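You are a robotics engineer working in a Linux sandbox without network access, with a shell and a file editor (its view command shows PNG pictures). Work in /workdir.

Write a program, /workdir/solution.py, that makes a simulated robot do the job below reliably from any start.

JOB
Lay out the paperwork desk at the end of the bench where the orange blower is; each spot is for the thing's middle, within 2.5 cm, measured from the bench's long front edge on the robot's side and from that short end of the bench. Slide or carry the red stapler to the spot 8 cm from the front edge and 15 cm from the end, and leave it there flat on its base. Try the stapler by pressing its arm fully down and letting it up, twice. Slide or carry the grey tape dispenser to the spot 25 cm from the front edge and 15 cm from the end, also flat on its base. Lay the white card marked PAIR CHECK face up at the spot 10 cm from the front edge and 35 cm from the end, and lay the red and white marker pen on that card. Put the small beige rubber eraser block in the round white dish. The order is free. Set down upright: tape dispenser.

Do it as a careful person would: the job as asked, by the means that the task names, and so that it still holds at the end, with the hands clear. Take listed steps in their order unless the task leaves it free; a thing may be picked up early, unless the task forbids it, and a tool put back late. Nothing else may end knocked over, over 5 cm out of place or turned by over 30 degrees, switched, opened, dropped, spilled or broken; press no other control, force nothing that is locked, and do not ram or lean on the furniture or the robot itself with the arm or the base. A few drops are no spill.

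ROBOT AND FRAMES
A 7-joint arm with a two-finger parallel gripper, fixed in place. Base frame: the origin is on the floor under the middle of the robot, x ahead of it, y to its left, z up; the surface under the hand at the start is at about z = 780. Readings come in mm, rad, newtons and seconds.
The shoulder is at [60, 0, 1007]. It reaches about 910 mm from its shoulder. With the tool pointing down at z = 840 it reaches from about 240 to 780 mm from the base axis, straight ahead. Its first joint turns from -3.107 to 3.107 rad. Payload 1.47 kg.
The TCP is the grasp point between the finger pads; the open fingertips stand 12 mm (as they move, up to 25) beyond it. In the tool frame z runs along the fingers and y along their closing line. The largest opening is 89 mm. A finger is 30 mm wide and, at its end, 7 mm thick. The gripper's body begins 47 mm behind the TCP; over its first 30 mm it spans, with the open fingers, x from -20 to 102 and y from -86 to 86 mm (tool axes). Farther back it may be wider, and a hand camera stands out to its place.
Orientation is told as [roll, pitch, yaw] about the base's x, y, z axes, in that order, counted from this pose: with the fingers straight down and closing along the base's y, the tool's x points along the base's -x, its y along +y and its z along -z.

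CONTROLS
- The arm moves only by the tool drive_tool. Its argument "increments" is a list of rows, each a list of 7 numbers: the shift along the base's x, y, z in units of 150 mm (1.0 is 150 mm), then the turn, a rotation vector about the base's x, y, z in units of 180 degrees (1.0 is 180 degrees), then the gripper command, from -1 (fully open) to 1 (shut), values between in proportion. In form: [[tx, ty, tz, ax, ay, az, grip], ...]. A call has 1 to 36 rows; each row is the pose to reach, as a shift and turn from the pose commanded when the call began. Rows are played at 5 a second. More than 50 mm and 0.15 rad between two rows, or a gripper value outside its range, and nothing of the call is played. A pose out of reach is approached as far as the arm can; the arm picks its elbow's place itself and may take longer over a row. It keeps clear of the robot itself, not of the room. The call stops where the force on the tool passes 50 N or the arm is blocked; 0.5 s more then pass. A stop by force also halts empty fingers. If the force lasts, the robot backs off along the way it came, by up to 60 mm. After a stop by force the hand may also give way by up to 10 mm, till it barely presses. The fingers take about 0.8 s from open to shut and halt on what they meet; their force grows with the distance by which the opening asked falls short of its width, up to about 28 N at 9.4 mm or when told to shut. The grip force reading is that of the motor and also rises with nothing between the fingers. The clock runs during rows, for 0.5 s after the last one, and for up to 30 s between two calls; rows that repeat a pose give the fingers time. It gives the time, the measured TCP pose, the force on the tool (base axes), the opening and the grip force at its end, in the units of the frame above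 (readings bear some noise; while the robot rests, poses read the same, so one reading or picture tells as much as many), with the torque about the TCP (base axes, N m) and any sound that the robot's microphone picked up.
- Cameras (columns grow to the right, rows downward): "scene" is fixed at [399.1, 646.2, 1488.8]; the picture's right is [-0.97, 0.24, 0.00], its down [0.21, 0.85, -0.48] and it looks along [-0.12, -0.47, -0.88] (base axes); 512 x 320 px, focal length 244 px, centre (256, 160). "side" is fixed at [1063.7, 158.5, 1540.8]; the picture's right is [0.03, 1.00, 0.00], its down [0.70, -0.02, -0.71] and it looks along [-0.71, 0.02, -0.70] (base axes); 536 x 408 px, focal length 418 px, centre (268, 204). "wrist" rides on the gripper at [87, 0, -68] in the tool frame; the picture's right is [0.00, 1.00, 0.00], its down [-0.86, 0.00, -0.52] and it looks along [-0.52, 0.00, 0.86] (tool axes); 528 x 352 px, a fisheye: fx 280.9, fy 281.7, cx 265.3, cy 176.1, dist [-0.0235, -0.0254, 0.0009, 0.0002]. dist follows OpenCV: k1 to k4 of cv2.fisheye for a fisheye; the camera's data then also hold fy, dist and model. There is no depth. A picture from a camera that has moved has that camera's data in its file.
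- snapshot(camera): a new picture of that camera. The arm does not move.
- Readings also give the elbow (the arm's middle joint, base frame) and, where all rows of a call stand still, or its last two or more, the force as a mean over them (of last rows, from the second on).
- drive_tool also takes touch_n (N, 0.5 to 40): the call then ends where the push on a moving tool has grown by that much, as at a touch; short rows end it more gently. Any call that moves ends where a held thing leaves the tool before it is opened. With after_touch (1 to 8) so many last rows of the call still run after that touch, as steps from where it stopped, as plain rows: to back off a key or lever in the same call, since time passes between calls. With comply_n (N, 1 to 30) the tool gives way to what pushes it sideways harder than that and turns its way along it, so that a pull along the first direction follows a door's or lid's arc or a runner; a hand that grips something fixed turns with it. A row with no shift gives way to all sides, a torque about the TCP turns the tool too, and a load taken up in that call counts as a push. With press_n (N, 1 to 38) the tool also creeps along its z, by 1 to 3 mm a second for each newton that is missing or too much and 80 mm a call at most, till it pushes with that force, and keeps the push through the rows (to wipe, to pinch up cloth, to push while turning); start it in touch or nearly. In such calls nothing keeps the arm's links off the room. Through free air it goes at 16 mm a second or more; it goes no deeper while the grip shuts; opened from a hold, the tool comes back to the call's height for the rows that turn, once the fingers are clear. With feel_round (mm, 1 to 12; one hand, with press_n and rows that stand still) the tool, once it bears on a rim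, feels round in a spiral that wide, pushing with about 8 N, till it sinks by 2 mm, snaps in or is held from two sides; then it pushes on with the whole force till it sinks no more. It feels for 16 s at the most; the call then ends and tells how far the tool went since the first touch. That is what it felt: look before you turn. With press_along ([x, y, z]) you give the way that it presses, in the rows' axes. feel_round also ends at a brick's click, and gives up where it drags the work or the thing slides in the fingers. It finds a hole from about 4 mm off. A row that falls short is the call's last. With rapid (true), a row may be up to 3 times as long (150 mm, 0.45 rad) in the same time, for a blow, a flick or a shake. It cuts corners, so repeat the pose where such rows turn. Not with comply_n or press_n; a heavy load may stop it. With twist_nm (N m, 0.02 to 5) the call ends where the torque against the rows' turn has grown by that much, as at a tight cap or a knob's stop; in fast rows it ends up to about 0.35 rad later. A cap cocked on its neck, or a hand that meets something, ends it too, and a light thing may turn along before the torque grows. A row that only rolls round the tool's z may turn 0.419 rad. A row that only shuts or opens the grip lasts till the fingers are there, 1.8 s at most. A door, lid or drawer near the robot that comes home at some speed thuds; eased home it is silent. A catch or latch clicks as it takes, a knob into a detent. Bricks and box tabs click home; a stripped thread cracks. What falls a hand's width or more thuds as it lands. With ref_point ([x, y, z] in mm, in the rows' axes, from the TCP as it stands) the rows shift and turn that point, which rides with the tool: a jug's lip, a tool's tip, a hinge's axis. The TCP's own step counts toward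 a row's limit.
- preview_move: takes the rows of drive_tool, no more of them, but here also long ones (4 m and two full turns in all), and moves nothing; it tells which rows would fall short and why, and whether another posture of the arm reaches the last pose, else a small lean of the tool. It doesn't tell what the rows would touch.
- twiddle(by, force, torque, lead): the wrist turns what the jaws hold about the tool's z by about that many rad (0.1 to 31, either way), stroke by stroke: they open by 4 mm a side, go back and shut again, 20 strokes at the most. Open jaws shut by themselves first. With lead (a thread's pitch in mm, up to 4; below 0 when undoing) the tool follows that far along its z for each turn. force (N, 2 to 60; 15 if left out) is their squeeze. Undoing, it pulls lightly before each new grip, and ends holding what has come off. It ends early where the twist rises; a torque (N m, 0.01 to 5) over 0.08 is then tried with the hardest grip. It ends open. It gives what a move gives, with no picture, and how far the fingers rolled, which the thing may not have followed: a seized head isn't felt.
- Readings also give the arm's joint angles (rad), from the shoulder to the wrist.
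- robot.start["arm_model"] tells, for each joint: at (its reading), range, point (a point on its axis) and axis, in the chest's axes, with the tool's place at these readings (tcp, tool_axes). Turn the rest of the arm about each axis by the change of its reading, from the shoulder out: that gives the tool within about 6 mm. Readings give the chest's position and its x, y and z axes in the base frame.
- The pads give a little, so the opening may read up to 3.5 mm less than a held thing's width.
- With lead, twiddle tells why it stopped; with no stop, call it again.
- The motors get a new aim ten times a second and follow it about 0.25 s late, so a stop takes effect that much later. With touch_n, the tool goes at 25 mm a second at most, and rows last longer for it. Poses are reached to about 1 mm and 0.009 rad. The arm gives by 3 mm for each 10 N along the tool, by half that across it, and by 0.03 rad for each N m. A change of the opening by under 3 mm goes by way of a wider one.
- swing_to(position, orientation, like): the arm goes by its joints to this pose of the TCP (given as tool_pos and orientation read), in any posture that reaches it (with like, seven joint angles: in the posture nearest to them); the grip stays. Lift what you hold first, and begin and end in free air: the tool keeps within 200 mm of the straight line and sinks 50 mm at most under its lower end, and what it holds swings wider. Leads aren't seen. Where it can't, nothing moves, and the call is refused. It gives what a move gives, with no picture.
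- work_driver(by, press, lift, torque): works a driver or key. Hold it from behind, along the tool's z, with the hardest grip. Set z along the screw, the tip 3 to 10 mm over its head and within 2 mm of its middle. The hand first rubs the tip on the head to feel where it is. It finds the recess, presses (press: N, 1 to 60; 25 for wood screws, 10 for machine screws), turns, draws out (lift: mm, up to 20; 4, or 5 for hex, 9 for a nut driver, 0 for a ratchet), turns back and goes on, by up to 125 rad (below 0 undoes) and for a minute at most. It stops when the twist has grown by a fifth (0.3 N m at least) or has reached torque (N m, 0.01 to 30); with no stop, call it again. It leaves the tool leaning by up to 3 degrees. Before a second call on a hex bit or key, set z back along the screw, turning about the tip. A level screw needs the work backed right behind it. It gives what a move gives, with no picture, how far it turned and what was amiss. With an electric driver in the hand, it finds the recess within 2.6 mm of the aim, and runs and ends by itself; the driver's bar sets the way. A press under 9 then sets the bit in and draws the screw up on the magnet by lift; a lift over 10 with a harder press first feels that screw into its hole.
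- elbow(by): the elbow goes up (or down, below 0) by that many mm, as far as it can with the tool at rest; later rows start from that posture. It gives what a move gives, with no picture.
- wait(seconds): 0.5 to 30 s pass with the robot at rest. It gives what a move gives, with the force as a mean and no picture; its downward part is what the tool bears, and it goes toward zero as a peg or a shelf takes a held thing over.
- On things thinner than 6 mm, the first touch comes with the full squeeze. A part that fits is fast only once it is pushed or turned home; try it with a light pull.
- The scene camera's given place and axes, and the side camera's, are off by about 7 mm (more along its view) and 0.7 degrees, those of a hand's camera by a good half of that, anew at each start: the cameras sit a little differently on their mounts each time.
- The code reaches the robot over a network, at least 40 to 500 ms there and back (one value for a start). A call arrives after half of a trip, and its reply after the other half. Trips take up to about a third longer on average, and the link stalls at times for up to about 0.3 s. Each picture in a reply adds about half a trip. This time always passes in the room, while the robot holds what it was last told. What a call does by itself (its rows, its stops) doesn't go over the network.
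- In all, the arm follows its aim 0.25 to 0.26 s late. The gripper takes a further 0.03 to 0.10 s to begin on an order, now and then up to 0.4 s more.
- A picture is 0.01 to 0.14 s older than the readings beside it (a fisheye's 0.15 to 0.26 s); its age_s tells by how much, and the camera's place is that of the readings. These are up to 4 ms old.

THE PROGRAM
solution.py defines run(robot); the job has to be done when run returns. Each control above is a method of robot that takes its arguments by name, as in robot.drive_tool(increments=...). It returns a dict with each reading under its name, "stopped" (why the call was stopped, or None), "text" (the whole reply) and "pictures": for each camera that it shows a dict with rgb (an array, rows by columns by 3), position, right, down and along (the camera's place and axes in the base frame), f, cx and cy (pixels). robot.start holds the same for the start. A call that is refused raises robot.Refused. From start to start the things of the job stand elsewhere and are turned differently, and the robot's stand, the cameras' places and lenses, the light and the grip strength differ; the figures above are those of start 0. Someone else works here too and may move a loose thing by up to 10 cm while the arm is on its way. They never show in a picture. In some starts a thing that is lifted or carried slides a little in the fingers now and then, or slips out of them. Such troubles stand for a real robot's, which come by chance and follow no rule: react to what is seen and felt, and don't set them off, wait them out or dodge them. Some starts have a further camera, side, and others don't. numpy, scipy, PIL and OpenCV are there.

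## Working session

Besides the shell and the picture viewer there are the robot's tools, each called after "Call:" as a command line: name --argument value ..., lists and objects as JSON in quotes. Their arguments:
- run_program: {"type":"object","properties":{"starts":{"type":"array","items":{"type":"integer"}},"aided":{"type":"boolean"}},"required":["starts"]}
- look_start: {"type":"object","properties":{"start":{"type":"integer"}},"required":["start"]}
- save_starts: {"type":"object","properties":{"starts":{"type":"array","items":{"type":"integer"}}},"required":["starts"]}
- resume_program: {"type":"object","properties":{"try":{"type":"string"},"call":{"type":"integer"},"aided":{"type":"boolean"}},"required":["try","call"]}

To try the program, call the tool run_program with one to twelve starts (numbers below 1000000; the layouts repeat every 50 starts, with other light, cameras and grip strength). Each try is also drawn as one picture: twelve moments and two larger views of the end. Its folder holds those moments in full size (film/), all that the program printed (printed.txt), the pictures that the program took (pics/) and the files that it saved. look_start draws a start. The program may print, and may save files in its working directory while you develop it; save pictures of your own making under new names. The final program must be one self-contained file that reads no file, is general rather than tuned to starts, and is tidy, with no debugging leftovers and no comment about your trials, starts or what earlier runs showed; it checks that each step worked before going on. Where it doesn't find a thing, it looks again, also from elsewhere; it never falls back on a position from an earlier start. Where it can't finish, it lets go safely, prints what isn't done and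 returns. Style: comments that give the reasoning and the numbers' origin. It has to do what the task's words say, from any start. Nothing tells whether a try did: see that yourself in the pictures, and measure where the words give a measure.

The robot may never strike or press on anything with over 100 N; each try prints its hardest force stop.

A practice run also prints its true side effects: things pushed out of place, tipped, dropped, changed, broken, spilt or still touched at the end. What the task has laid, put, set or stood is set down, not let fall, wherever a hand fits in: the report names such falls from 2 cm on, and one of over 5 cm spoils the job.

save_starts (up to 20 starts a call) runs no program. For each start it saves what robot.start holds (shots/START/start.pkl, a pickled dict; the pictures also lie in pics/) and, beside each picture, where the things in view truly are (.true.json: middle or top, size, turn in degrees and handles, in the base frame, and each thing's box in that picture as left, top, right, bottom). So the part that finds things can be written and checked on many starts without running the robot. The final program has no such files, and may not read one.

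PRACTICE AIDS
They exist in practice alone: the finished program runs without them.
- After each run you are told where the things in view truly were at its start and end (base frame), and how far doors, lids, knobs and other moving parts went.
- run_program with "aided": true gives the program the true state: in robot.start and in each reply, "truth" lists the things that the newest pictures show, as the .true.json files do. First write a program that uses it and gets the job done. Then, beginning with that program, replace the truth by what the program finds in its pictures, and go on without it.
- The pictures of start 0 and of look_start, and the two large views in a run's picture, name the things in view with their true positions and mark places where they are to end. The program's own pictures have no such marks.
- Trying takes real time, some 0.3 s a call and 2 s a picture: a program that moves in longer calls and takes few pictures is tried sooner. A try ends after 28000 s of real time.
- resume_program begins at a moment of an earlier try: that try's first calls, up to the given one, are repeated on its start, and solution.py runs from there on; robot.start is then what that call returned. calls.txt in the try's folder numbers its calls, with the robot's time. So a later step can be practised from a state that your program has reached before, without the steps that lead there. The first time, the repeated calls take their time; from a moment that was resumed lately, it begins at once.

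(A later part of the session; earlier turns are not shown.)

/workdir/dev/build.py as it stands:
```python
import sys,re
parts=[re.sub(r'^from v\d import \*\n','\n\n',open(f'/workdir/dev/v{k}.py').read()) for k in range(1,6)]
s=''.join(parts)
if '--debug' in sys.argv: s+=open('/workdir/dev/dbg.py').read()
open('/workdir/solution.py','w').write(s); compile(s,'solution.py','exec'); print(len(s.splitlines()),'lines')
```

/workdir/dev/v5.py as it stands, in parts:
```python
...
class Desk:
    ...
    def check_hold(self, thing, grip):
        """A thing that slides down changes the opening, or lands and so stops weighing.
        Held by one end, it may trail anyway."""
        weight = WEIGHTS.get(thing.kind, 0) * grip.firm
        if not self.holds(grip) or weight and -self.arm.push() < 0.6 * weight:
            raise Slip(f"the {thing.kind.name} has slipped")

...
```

Call:
run_program --starts '[408,407,176,62]' --aided true

```text
start 408: the program ran to its end; ended at 397 s after 183 calls; force stops 0; side effects: none; picture: runs/035_start408/film.png
truly, at the start (base frame, mm): stapler middle [387.0, 108.0, 796.0], turned -45.0 degrees; bench end top [290.0, 304.0, 780.0], turned -45.0 degrees; stapler arm middle [388.0, 107.0, 821.0], turned to -0.0 degrees (shut 0.0, open 9.0); tape dispenser middle [571.0, -19.0, 816.0], turned -45.0 degrees; check card middle [488.0, 120.0, 781.0], turned -45.0 degrees; marker pen middle [380.0, 281.0, 789.0], turned 138.0 degrees; crepe eraser middle [366.0, 456.0, 788.0], turned 157.0 degrees; dip dish top [234.0, 527.0, 788.0], turned -137.0 degrees; parcel scale tare button middle [519.0, 279.0, 799.0], slid to -0.0 (shut 0.0, open 2.0); ankle strap middle [643.0, 202.0, 843.0]; parcel scale middle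 [541.0, 379.0, 789.0], turned -45.0 degrees; left party shoe middle [669.0, 266.0, 834.0], turned -41.0 degrees; silver right shoe ankle chain middle [686.0, 188.0, 827.0], turned to 0.0 degrees (shut -70.0, open 70.0); blower switch middle [445.0, 530.0, 836.0], turned to -12.0 degrees (shut -12.0, open 12.0); ankle strap middle [705.0, 135.0, 841.0]; blower head middle [479.0, 621.0, 945.0], turned to -0.0 degrees (shut -30.0, open 25.0)
truly, at the end (base frame, mm): stapler middle [163.0, 306.0, 796.0], turned -45.0 degrees; bench end top [290.0, 304.0, 780.0], turned -45.0 degrees; stapler arm middle [164.0, 305.0, 821.0], turned to -0.0 degrees (shut 0.0, open 9.0); tape dispenser middle [282.0, 426.0, 816.0], turned -15.0 degrees; check card middle [318.0, 180.0, 781.0], turned -45.0 degrees; marker pen middle [318.0, 182.0, 791.0], turned 135.0 degrees; crepe eraser middle [235.0, 526.0, 796.0], turned 150.0 degrees; dip dish top [234.0, 527.0, 788.0], turned -137.0 degrees; dipping dish middle [234.0, 527.0, 803.0], turned -137.0 degrees; heat dial middle [391.0, 582.0, 840.0], turned to -45.0 degrees (shut -45.0, open 45.0); blower switch middle [445.0, 530.0, 836.0], turned to -12.0 degrees (shut -12.0, open 12.0); blower head middle [479.0, 621.0, 945.0], turned to -0.0 degrees (shut -30.0, open 25.0); hot-air blower middle [456.0, 598.0, 872.0], turned -45.0 degrees; parcel scale middle [541.0, 379.0, 789.0], turned -45.0 degrees; parcel scale tare button middle [519.0, 279.0, 799.0], slid to -0.0 (shut 0.0, open 2.0)
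truly, parts that move: stapler arm turns from 0 (shut) to 9 (open) degrees: -0 at the start, -0 to 9 on the way, -0 at the end; parcel scale tare button slides from 0 (shut) to 2 (open) mm: -0 at the start, -0 to -0 on the way, -0 at the end; silver right shoe ankle chain turns from -70 (shut) to 70 (open) degrees: 0 at the start, 0 to 0 on the way, 0 at the end; blower switch turns from -12 (shut) to 12 (open) degrees: -12 at the start, -12 to -12 on the way, -12 at the end; blower head turns from -30 (shut) to 25 (open) degrees: -0 at the start, -0 to -0 on the way, -0 at the end; heat dial turns from -45 (shut) to 45 (open) degrees: -45 at the start, -45 to -45 on the way, -45 at the end; silver left shoe ankle chain turns from -70 (shut) to 70 (open) degrees: 0 at the start, 0 to 0 on the way, 0 at the end
erase erase <UNWIND [1.445, -0.614, -0.267, 2.77, 2.316, -0.175, -2.403]> tape stapl stapl card card card pen <the desk is laid out> | STOPs 0
off: [2, 2, 3] pen 2 eraser 1 dish 0
cpu 25 pictures 42

start 407: the program ran to its end; ended at 396 s after 158 calls; force stops 0; side effects: none; picture: runs/035_start407/film.png
truly, at the start (base frame, mm): stapler middle [483.0, 59.0, 796.0], turned -45.0 degrees; bench end top [325.0, 410.0, 780.0], turned -45.0 degrees; stapler arm middle [484.0, 58.0, 821.0], turned to -0.0 degrees (shut 0.0, open 9.0); tape dispenser middle [656.0, 27.0, 816.0], turned -45.0 degrees; check card middle [469.0, 265.0, 781.0], turned -45.0 degrees; marker pen middle [445.0, 375.0, 789.0], turned -45.0 degrees; crepe eraser middle [347.0, 514.0, 788.0], turned 174.0 degrees; dip dish top [306.0, 643.0, 788.0], turned 3.0 degrees; dipping dish middle [306.0, 643.0, 803.0], turned 3.0 degrees
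truly, at the end (base frame, mm): stapler middle [197.0, 411.0, 796.0], turned -45.0 degrees; bench end top [325.0, 410.0, 780.0], turned -45.0 degrees; stapler arm middle [198.0, 410.0, 821.0], turned to -0.0 degrees (shut 0.0, open 9.0); tape dispenser middle [317.0, 531.0, 816.0], turned -35.0 degrees; check card middle [352.0, 285.0, 781.0], turned -44.0 degrees; marker pen middle [350.0, 283.0, 791.0], turned -44.0 degrees; crepe eraser middle [307.0, 643.0, 796.0], turned -120.0 degrees; dip dish top [306.0, 643.0, 788.0], turned 3.0 degrees; dipping dish middle [306.0, 643.0, 803.0], turned 3.0 degrees; heat dial middle [426.0, 688.0, 840.0], turned to -45.0 degrees (shut -45.0, open 45.0); blower switch middle [480.0, 636.0, 836.0], turned to -12.0 degrees (shut -12.0, open 12.0); blower head middle [514.0, 727.0, 945.0], turned to -0.0 degrees (shut -30.0, open 25.0); hot-air blower middle [491.0, 704.0, 872.0], turned -45.0 degrees; parcel scale middle [576.0, 485.0, 789.0], turned -45.0 degrees; parcel scale tare button middle [554.0, 385.0, 799.0], slid to -0.0 (shut 0.0, open 2.0)
truly, parts that move: stapler arm turns from 0 (shut) to 9 (open) degrees: -0 at the start, -0 to 9 on the way, -0 at the end; heat dial turns from -45 (shut) to 45 (open) degrees: -45 at the start, -45 to -45 on the way, -45 at the end; blower switch turns from -12 (shut) to 12 (open) degrees: -12 at the start, -12 to -12 on the way, -12 at the end; parcel scale tare button slides from 0 (shut) to 2 (open) mm: -0 at the start, -0 to -0 on the way, -0 at the end; silver left shoe ankle chain turns from -70 (shut) to 70 (open) degrees: 0 at the start, 0 to 0 on the way, 0 at the end; silver right shoe ankle chain turns from -70 (shut) to 70 (open) degrees: 0 at the start, 0 to 0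 on the way, 0 at the end; blower head turns from -30 (shut) to 25 (open) degrees: -0 at the start, -0 to -0 on the way, -0 at the end; top drawer slides from 0 (shut) to 315 (open) mm: 0 at the start, 0 to 0 on the way, 0 at the end
erase tape stapl stapl card card pen <the desk is laid out> | STOPs 0
off: [1, 1, 3] pen 3 eraser 1 dish 0
cpu 22 pictures 36

start 176: the program ran to its end; ended at 420 s after 171 calls; force stops 0; side effects: none; picture: runs/035_start176/film.png
truly, at the start (base frame, mm): stapler middle [660.0, 115.0, 796.0], turned -45.0 degrees; bench end top [325.0, 340.0, 780.0], turned -45.0 degrees; stapler arm middle [661.0, 114.0, 821.0], turned to -0.0 degrees (shut 0.0, open 9.0); tape dispenser middle [653.0, -41.0, 816.0], turned -45.0 degrees; check card middle [486.0, 166.0, 781.0], turned -45.0 degrees; marker pen middle [445.0, 304.0, 789.0], turned -45.0 degrees; crepe eraser middle [335.0, 395.0, 788.0], turned 30.0 degrees; dip dish top [258.0, 523.0, 788.0], turned 82.0 degrees; short end of the ankle strap middle [629.0, 235.0, 866.0]; parcel scale tare button middle [554.0, 314.0, 799.0], slid to -0.0 (shut 0.0, open 2.0); short end of the ankle strap middle [693.0, 173.0, 866.0]; ankle strap middle [678.0, 238.0, 843.0]; silver left shoe ankle chain middle [698.0, 248.0, 827.0], turned to 0.0 degrees (shut -70.0, open 70.0); left party shoe middle [705.0, 302.0, 834.0], turned -41.0 degrees; parcel scale middle [576.0, 414.0, 789.0], turned -45.0 degrees; silver right shoe ankle chain middle [721.0, 224.0, 827.0], turned to 0.0 degrees (shut -70.0, open 70.0)
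truly, at the end (base frame, mm): stapler middle [198.0, 341.0, 796.0], turned -46.0 degrees; bench end top [325.0, 340.0, 780.0], turned -45.0 degrees; stapler arm middle [199.0, 340.0, 821.0], turned to -0.0 degrees (shut 0.0, open 9.0); tape dispenser middle [328.0, 452.0, 816.0], turned 75.0 degrees; check card middle [351.0, 217.0, 781.0], turned -43.0 degrees; marker pen middle [351.0, 215.0, 791.0], turned -43.0 degrees; crepe eraser middle [259.0, 523.0, 796.0], turned 30.0 degrees; dip dish top [258.0, 523.0, 788.0], turned 82.0 degrees; dipping dish middle [258.0, 523.0, 803.0], turned 82.0 degrees; heat dial middle [426.0, 617.0, 840.0], turned to -45.0 degrees (shut -45.0, open 45.0); blower switch middle [480.0, 566.0, 836.0], turned to -12.0 degrees (shut -12.0, open 12.0); blower head middle [514.0, 656.0, 945.0], turned to -0.0 degrees (shut -30.0, open 25.0); hot-air blower middle [491.0, 633.0, 872.0], turned -45.0 degrees; parcel scale middle [576.0, 414.0, 789.0], turned -45.0 degrees; parcel scale tare button middle [554.0, 314.0, 799.0], slid to -0.0 (shut 0.0, open 2.0)
truly, parts that move: stapler arm turns from 0 (shut) to 9 (open) degrees: -0 at the start, -0 to 9 on the way, -0 at the end; parcel scale tare button slides from 0 (shut) to 2 (open) mm: -0 at the start, -0 to -0 on the way, -0 at the end; silver left shoe ankle chain turns from -70 (shut) to 70 (open) degrees: 0 at the start, 0 to 0 on the way, 0 at the end; silver right shoe ankle chain turns from -70 (shut) to 70 (open) degrees: 0 at the start, 0 to 0 on the way, 0 at the end; heat dial turns from -45 (shut) to 45 (open) degrees: -45 at the start, -45 to -45 on the way, -45 at the end; blower switch turns from -12 (shut) to 12 (open) degrees: -12 at the start, -12 to -12 on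 the way, -12 at the end; blower head turns from -30 (shut) to 25 (open) degrees: -0 at the start, -0 to -0 on the way, -0 at the end
erase tape stapl stapl stapl card card pen <the desk is laid out> | STOPs 0
off: [1, 13, 5] pen 2 eraser 1 dish 0
cpu 28 pictures 39

start 62: the program ran to its end; ended at 445 s after 196 calls; force stops 0; side effects: none; picture: runs/035_start62/film.png
truly, at the start (base frame, mm): stapler middle [655.0, 9.0, 796.0], turned -45.0 degrees; bench end top [396.0, 340.0, 780.0], turned -45.0 degrees; stapler arm middle [656.0, 8.0, 821.0], turned to -0.0 degrees (shut 0.0, open 9.0); tape dispenser middle [723.0, 70.0, 816.0], turned -45.0 degrees; check card middle [546.0, 187.0, 781.0], turned -45.0 degrees; marker pen middle [453.0, 384.0, 789.0], turned -135.0 degrees; crepe eraser middle [462.0, 296.0, 788.0], turned -17.0 degrees; dip dish top [430.0, 543.0, 788.0], turned 52.0 degrees; short end of the ankle strap middle [700.0, 235.0, 866.0]
truly, at the end (base frame, mm): stapler middle [268.0, 340.0, 796.0], turned -45.0 degrees; bench end top [396.0, 340.0, 780.0], turned -45.0 degrees; stapler arm middle [269.0, 339.0, 821.0], turned to -0.0 degrees (shut 0.0, open 9.0); tape dispenser middle [385.0, 455.0, 816.0], turned -55.0 degrees; check card middle [424.0, 213.0, 781.0], turned -47.0 degrees; marker pen middle [423.0, 214.0, 791.0], turned 134.0 degrees; crepe eraser middle [428.0, 543.0, 796.0], turned 15.0 degrees; dip dish top [430.0, 543.0, 788.0], turned 52.0 degrees; dipping dish middle [430.0, 543.0, 803.0], turned 52.0 degrees; heat dial middle [497.0, 618.0, 840.0], turned to -45.0 degrees (shut -45.0, open 45.0); blower switch middle [551.0, 566.0, 836.0], turned to -12.0 degrees (shut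 -12.0, open 12.0); blower head middle [585.0, 656.0, 945.0], turned to -0.0 degrees (shut -30.0, open 25.0); hot-air blower middle [562.0, 633.0, 872.0], turned -45.0 degrees; parcel scale middle [647.0, 414.0, 789.0], turned -45.0 degrees; parcel scale tare button middle [625.0, 314.0, 799.0], slid to -0.0 (shut 0.0, open 2.0); hot-air blower cord middle [757.0, 633.0, 790.0]
truly, parts that move: stapler arm turns from 0 (shut) to 9 (open) degrees: -0 at the start, -0 to 9 on the way, -0 at the end; heat dial turns from -45 (shut) to 45 (open) degrees: -45 at the start, -45 to -45 on the way, -45 at the end; parcel scale tare button slides from 0 (shut) to 2 (open) mm: -0 at the start, -0 to -0 on the way, -0 at the end; silver right shoe ankle chain turns from -70 (shut) to 70 (open) degrees: 0 at the start, 0 to 0 on the way, 0 at the end; silver left shoe ankle chain turns from -70 (shut) to 70 (open) degrees: 0 at the start, 0 to 0 on the way, 0 at the end; blower head turns from -30 (shut) to 25 (open) degrees: -0 at the start, -0 to -0 on the way, -0 at the end; blower switch turns from -12 (shut) to 12 (open) degrees: -12 at the start, -12 to -12 on the way, -12 at the end
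erase tape <the tape dispenser has slipped> tape stapl stapl card card pen NF[30]pen NF[32]pen pen <the desk is laid out> | STOPs 0
off: [1, 7, 0] pen 1 eraser 2 dish 0
cpu 32 pictures 44
```

```bash
cd /workdir; grep -n "slipped" -B8 -A8 runs/035_start62/dbg.txt | cut -c1-170; echo; grep -n "lay the pen" -A48 runs/035_start62/dbg.txt | cut -c1-150 | head -70
```

```text
55-      #49 t124 drive r3 uv[689, 210] h96.9 rpy[0, 12, 135] w18.7 F[-0.12, -0.05, -6.15] j3 -0.3   
56-      #50 t128 drive r12 uv[616, 199] h97.1 rpy[0, 12, 135] w18.7 F[-0.03, 0.11, -6.3] j3 -0.3 {'touch_n': 4.0}  
57-      #51 t132 drive r13 uv[535, 192] h97.5 rpy[0, 12, 135] w18.7 F[0.14, -0.31, -6.39] j3 -0.3 {'touch_n': 4.0}  
58-      #52 t136 drive r10 uv[490, 152] h96.8 rpy[0, 12, 135] w18.7 F[-0.09, 0.05, -5.92] j3 -0.3 {'touch_n': 4.0}  
59-      #53 t139 drive r10 uv[441, 118] h96.8 rpy[0, 12, 135] w18.7 F[-0.11, 0.36, -6.18] j3 -0.2 {'touch_n': 4.0}  
60-      #54 t144 drive r14 uv[357, 117] h96.6 rpy[0, 12, 135] w18.7 F[-0.27, 0.24, -6.19] j3 -0.1 {'touch_n': 4.0}  
61-      #55 t147 drive r13 uv[303, 118] h97.2 rpy[0, 12, 135] w18.7 F[-0.9, 0.2, -4.9] j3 -0.1 {'touch_n': 4.0} TOUCH 
62-      #56 t148 wait r0 uv[303, 118] h97.4 rpy[0, 12, 135] w18.7 F[-1.4, -0.24, -3.27] j3 -0.1   
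63:the tape dispenser has slipped
64-      #57 t149 drive r14 uv[304, 118] h92.7 rpy[0, 12, 135] w18.7 F[0.2, -0.6, -5.3] j3 -0.1 {'touch_n': 8.1} TOUCH 
65-      #58 t151 drive r3 uv[304, 118] h93.7 rpy[0, 12, 135] w26.8 F[0.16, -0.26, -0.75] j3 -0.1   
66-      #59 t152 drive r5 uv[289, 117] h160.9 rpy[0, 12, 135] w26.8 F[-0.17, -0.07, 0.54] j3 -0.0   
67-      #60 t154 drive r3 uv[289, 117] h160.5 rpy[0, 12, 135] w88.5 F[0.03, 0.13, 0.22] j3 -0.0   
68-    fit[13] tape dispenser [281, 117] yaw-45 s0.79 err [-1.1 -0.3] 0 z36
69-about to stand the tape dispenser on its spot
70-   arrange ([154, 244], -55, 'dish', [123, 338], 'home', [123, 338], 'gap', 13)
71-   choose_shove ('tape dispenser', 0)

170:about to lay the pen on the card
171-   choose_shove ('marker pen', 60)
172-      #149 t347 drive r13 uv[284, 339] h160.2 rpy[0, -12, 134] w88.7 F[0.16, -0.18, -0.01] j3 -0.1   
173-    fit[29] marker pen [251, 242] yaw-136 s0.92 err [-0.7 -0.3] -1 z9
174-      #151 t350 drive r3 uv[284, 339] h160.2 rpy[0, -12, 134] w0.0 F[-0.13, 0.06, 0.03] j3 -0.1   
175-      #152 t351 drive r4 uv[282, 336] h160.0 rpy[0, -12, 135] w0.0 F[0.07, -0.03, 0.15] j3 -0.1   
176-      #153 t356 drive r23 uv[261, 338] h60.3 rpy[0, -12, 135] w0.0 F[-0.19, 0.05, -0.11] j3 -0.1 {'touch_n': 2.5}  
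177-    NOT FOUND[30] marker pen
178-      #155 t359 drive r7 uv[281, 338] h159.6 rpy[0, -12, 135] w0.0 F[-0.1, 0.08, -0.18] j3 -0.1   
179-      #156 t360 drive r4 uv[282, 338] h159.8 rpy[0, -12, 135] w0.0 F[0.04, -0.12, -0.13] j3 -0.1   
180-      #157 t362 drive r3 uv[282, 338] h159.9 rpy[0, -12, 135] w88.8 F[-0.07, 0.28, 0.0] j3 -0.1   
181-    fit[31] marker pen [251, 242] yaw-136 s0.92 err [-0.4 -0.2] -1 z9
182-      #159 t365 drive r3 uv[282, 338] h159.9 rpy[0, -12, 135] w0.0 F[0.02, -0.12, 0.0] j3 -0.1   
183-      #160 t366 drive r4 uv[282, 338] h159.9 rpy[0, -12, 135] w0.0 F[-0.07, 0.12, -0.02] j3 -0.1   
184-      #161 t372 drive r23 uv[261, 337] h60.7 rpy[0, -12, 135] w0.0 F[-0.04, 0.31, 0.06] j3 -0.1 {'touch_n': 2.5}  
185-    NOT FOUND[32] marker pen
186-   approach ('marker pen', 'x=-96 tips=3 width=0 opening=0 cost=2 turn=-450 tilt=-12 y=0 firm=1', 'clear', 11.5)
187-      #163 t375 drive r13 uv[254, 338] h30.1 rpy[0, -12, 134] w0.0 F[0.18, 0.06, -0.13] j3 -0.1 {'touch_n': 2.5}  
188-      #164 t380 drive r19 uv[255, 278] h29.9 rpy[0, -12, 135] w0.0 F[0.03, -0.08, 0.11] j3 -0.1 {'touch_n': 4}  
189-      #165 t382 drive r8 uv[282, 278] h160.8 rpy[0, -12, 135] w0.0 F[0.0, 0.14, 0.11] j3 -0.1   
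190-      #166 t384 drive r3 uv[282, 278] h160.6 rpy[0, -12, 135] w88.5 F[-0.06, -0.1, 0.08] j3 -0.1   
191-    fit[33] marker pen [250, 188] yaw-136 s0.91 err [-0.5 -0.2] -1 z9
192:about to lay the pen on the card
193-   choose_shove ('marker pen', 0)
194-      #168 t390 drive r23 uv[250, 173] h159.1 rpy[0, 0, -136] w88.5 F[-0.26, 0.13, 0.01] j3 0.1   
195-    fit[34] marker pen [251, 188] yaw-136 s0.93 err [ 0.4 -0.4] -1 z9
196-      #170 t393 drive r3 uv[250, 173] h159.1 rpy[0, 0, -136] w33.4 F[0.1, 0.02, -0.2] j3 0.1   
197-      #171 t394 drive r4 uv[251, 173] h159.9 rpy[0, 0, -136] w33.4 F[0.28, 0.25, 0.08] j3 0.1   
198-      #172 t399 drive r23 uv[251, 174] h58.5 rpy[0, 0, -136] w33.4 F[0.25, 0.41, -0.16] j3 0.1 {'touch_n': 2.5}  
199-    fit[35] marker pen [252, 188] yaw-136 s0.91 err [ 0.5 -0.7] -1 z9
200-   approach ('marker pen', 'x=15 tips=2 width=16 opening=34 cost=3 turn=-360 tilt=0 y=0 firm=1', 'clear', 13.5)
201-      #174 t403 drive r13 uv[251, 173] h28.2 rpy[0, 0, -136] w33.4 F[-0.03, -0.06, 0.06] j3 0.1 {'touch_n': 2.5}  
202-      #175 t405 drive r3 uv[251, 173] h28.2 rpy[0, 0, -136] w20.1 F[0.14, 0.05, 0.21] j3 0.1   
203-      #176 t406 drive r3 uv[251, 174] h39.5 rpy[0, 0, -136] w20.1 F[-0.02, -0.04, 0.2] j3 0.1   
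204-      #177 t410 drive r10 uv[299, 139] h40.3 rpy[0, 0, -136] w20.1 F[-0.16, -0.2, -0.11] j3 0.1 {'touch_n': 4.0}  
205-      #178 t413 drive r10 uv[341, 98] h39.9 rpy[0, 0, -136] w20.1 F[-0.11, -0.16, -0.17] j3 0.0 {'touch_n': 4.0}  
206-      #179 t419 drive r25 uv[336, 101] h39.3 rpy[0, 0, 133] w20.1 F[0.4, 0.02, -0.24] j3 -0.0 {'touch_n': 4.0}  
207-      #180 t420 drive r3 uv[336, 102] h40.4 rpy[0, 0, 133] w20.1 F[-0.03, -0.1, -0.48] j3 -0.0 {'touch_n': 4.0}  
208-    fit[36] card [351, 100] yaw133 s0.73 err [-1.5 -0.1] -0 z1
209-      #182 t422 drive r13 uv[335, 101] h30.5 rpy[0, 0, 133] w20.1 F[-0.5, 0.0, 0.2] j3 -0.0 {'touch_n': 2} TOUCH 
210-      #183 t424 drive r3 uv[335, 100] h30.7 rpy[0, 0, 133] w28.0 F[0.24, -0.26, 0.24] j3 -0.0   
211-      #184 t426 drive r8 uv[336, 100] h159.3 rpy[0, 0, 133] w28.0 F[-0.19, -0.37, -0.09] j3 0.0   
212-      #185 t428 drive r3 uv[336, 100] h159.2 rpy[0, 0, 133] w88.2 F[0.27, 0.17, -0.16] j3 0.0   
213-    fit[37] marker pen [350, 99] yaw134 s0.73 err [-1.9 -1. ] -0 z11
214-      #187 t435 drive r27 uv[336, 60] h197.8 rpy[1, 30, -153] w88.2 F[-0.32, 0.1, -0.12] j3 -0.2   
215-    fit[38] marker pen [351, 99] yaw134 s0.76 err [-1.  -1.9] -0 z11
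216-    fit[39] card [351, 100] yaw133 s0.93 err [-1.2 -0.2] -0 z1
217-      #190 t439 drive r11 uv[155, 39] h198.2 rpy[0, 30, -128] w88.2 F[-0.13, 0.17, 0.13] j3 -0.0   
218-    fit[40] stapler [151, 80] yaw-45 s1.00 err [-1.2 -0.7] -0 z16
219-      #192 t442 drive r10 uv[157, 201] h197.1 rpy[0, 30, -130] w88.2 F[0.23, 0.18, 0.2] j3 -0.1   
220-    fit[41] tape dispenser [152, 244] yaw-55 s0.79 err [-1.5  0.1] 0 z36
221-      #194 t445 drive r8 uv[127, 299] h197.3 rpy[0, 30, -129] w88.2 F[0.09, 0.01, 0.03] j3 -0.1   
222-    fit[42] dish [122, 338] yaw0 s1.00 err [-0.5 -0.4] 0 z23
223-    fit[43] eraser [121, 336] yaw14 s0.92 err [-1.2 -0.5] -1 z16
224-the desk is laid out
```

```bash
cd /workdir; grep -h "touch_n': 4.0" runs/035_*/dbg.txt | grep -c TOUCH; grep -h "touch_n': 4.0" runs/035_*/dbg.txt | wc -l; sed -n '/stand the tape/,/stand the stapler/p' runs/035_start408/dbg.txt | cut -c1-140 | head -50
```

```text
1
107
about to stand the tape dispenser on its spot
   arrange ([150, 250], -15, 'dish', [44, 287], 'home', [44, 287], 'gap', 11)
   choose_shove ('tape dispenser', 0)
      #54 t124 drive r29 uv[667, 140] h158.8 rpy[0, 0, 134] w88.8 F[0.02, -0.48, -0.02] j3 1.0   
    fit[14] tape dispenser [669, 140] yaw-45 s0.80 err [ 0.8 -0.7] 0 z36
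      #56 t126 drive r3 uv[667, 140] h158.8 rpy[0, 0, 134] w72.0 F[0.08, -0.15, -0.07] j3 1.0   
      #57 t128 drive r4 uv[668, 140] h160.9 rpy[0, 0, 135] w72.0 F[0.14, 0.02, 0.23] j3 1.0   
      #58 t131 drive r13 uv[668, 140] h107.5 rpy[0, 0, 135] w72.0 F[0.16, 0.07, 0.44] j3 0.9 {'touch_n': 2.5}  
    fit[15] tape dispenser [670, 140] yaw-45 s0.67 err [ 1.6 -1.2] 0 z36
   approach ('tape dispenser', 'x=0 tips=12 width=58 opening=72 cost=0 turn=-540 tilt=0 y=0 firm=1', 'clear', 58.6)
      #60 t137 drive r27 uv[669, 139] h33.6 rpy[0, 0, 135] w72.0 F[0.12, -0.35, 0.1] j3 0.8 {'touch_n': 2.5}  
      #61 t139 drive r3 uv[668, 139] h33.8 rpy[0, 0, 135] w58.2 F[-0.73, 0.16, 0.54] j3 0.8   
      #62 t140 drive r3 uv[670, 139] h45.1 rpy[0, 0, 135] w58.2 F[0.11, -0.15, -5.37] j3 0.8   
      #63 t143 drive r10 uv[623, 180] h46.3 rpy[0, 0, 135] w58.2 F[-0.23, 0.13, -6.08] j3 0.9 {'touch_n': 4.0}  
      #64 t148 drive r12 uv[543, 184] h44.9 rpy[0, 0, 135] w58.2 F[-0.09, 0.19, -6.25] j3 0.9 {'touch_n': 4.0}  
      #65 t151 drive r11 uv[474, 179] h45.3 rpy[0, 0, 136] w58.2 F[-0.24, 0.03, -6.18] j3 1.1 {'touch_n': 4.0}  
      #66 t155 drive r11 uv[401, 169] h47.0 rpy[0, 0, 135] w58.2 F[-0.4, 0.14, -5.92] j3 1.3 {'touch_n': 4.0}  
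      #67 t159 drive r12 uv[323, 162] h45.0 rpy[0, 0, 135] w58.2 F[-0.31, -0.04, -5.9] j3 1.3 {'touch_n': 4.0}  
      #68 t163 drive r11 uv[258, 143] h45.0 rpy[0, 0, 135] w58.2 F[-0.15, 0.31, -6.01] j3 1.2 {'touch_n': 4.0}  
      #69 t167 drive r12 uv[182, 148] h46.8 rpy[0, 0, 135] w58.2 F[-0.37, -0.08, -6.04] j3 1.4 {'touch_n': 4.0}  
      #70 t170 drive r10 uv[150, 192] h45.5 rpy[0, 0, 135] w58.2 F[0.19, 0.18, -6.46] j3 1.8 {'touch_n': 4.0}  
      #71 t175 drive r15 uv[150, 251] h44.3 rpy[0, 0, 165] w58.2 F[-0.3, 0.19, -6.19] j3 2.1 {'touch_n': 4.0}  
      #72 t176 drive r3 uv[150, 249] h45.1 rpy[0, 0, 165] w58.2 F[-0.03, 0.0, -5.7] j3 2.1 {'touch_n': 4.0}  
      #73 t179 drive r14 uv[150, 250] h34.1 rpy[0, 0, 165] w58.2 F[-0.8, -0.4, -4.9] j3 2.1 {'touch_n': 8.1} TOUCH 
      #74 t180 drive r3 uv[151, 249] h34.0 rpy[0, -1, 165] w66.8 F[-0.03, 0.19, -0.9] j3 2.1   
      #75 t183 drive r8 uv[151, 251] h159.5 rpy[0, -1, 165] w66.8 F[0.2, -0.22, 0.43] j3 1.8   
      #76 t184 drive r3 uv[151, 251] h159.5 rpy[0, -1, 165] w88.7 F[0.06, 0.07, 0.3] j3 1.8   
    fit[16] tape dispenser [150, 250] yaw-15 s0.87 err [ 1.3 -1. ] -0 z36
about to stand the stapler on its spot
```

```bash
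cd /workdir/dev; sed -i 's/< 0.6 \* weight:/< 0.7 * weight:/' v5.py; grep -n "0.7 \* weight" v5.py; python build.py --debug
```

```text
352:        if not self.holds(grip) or weight and -self.arm.push() < 0.7 * weight:
1780 lines
```

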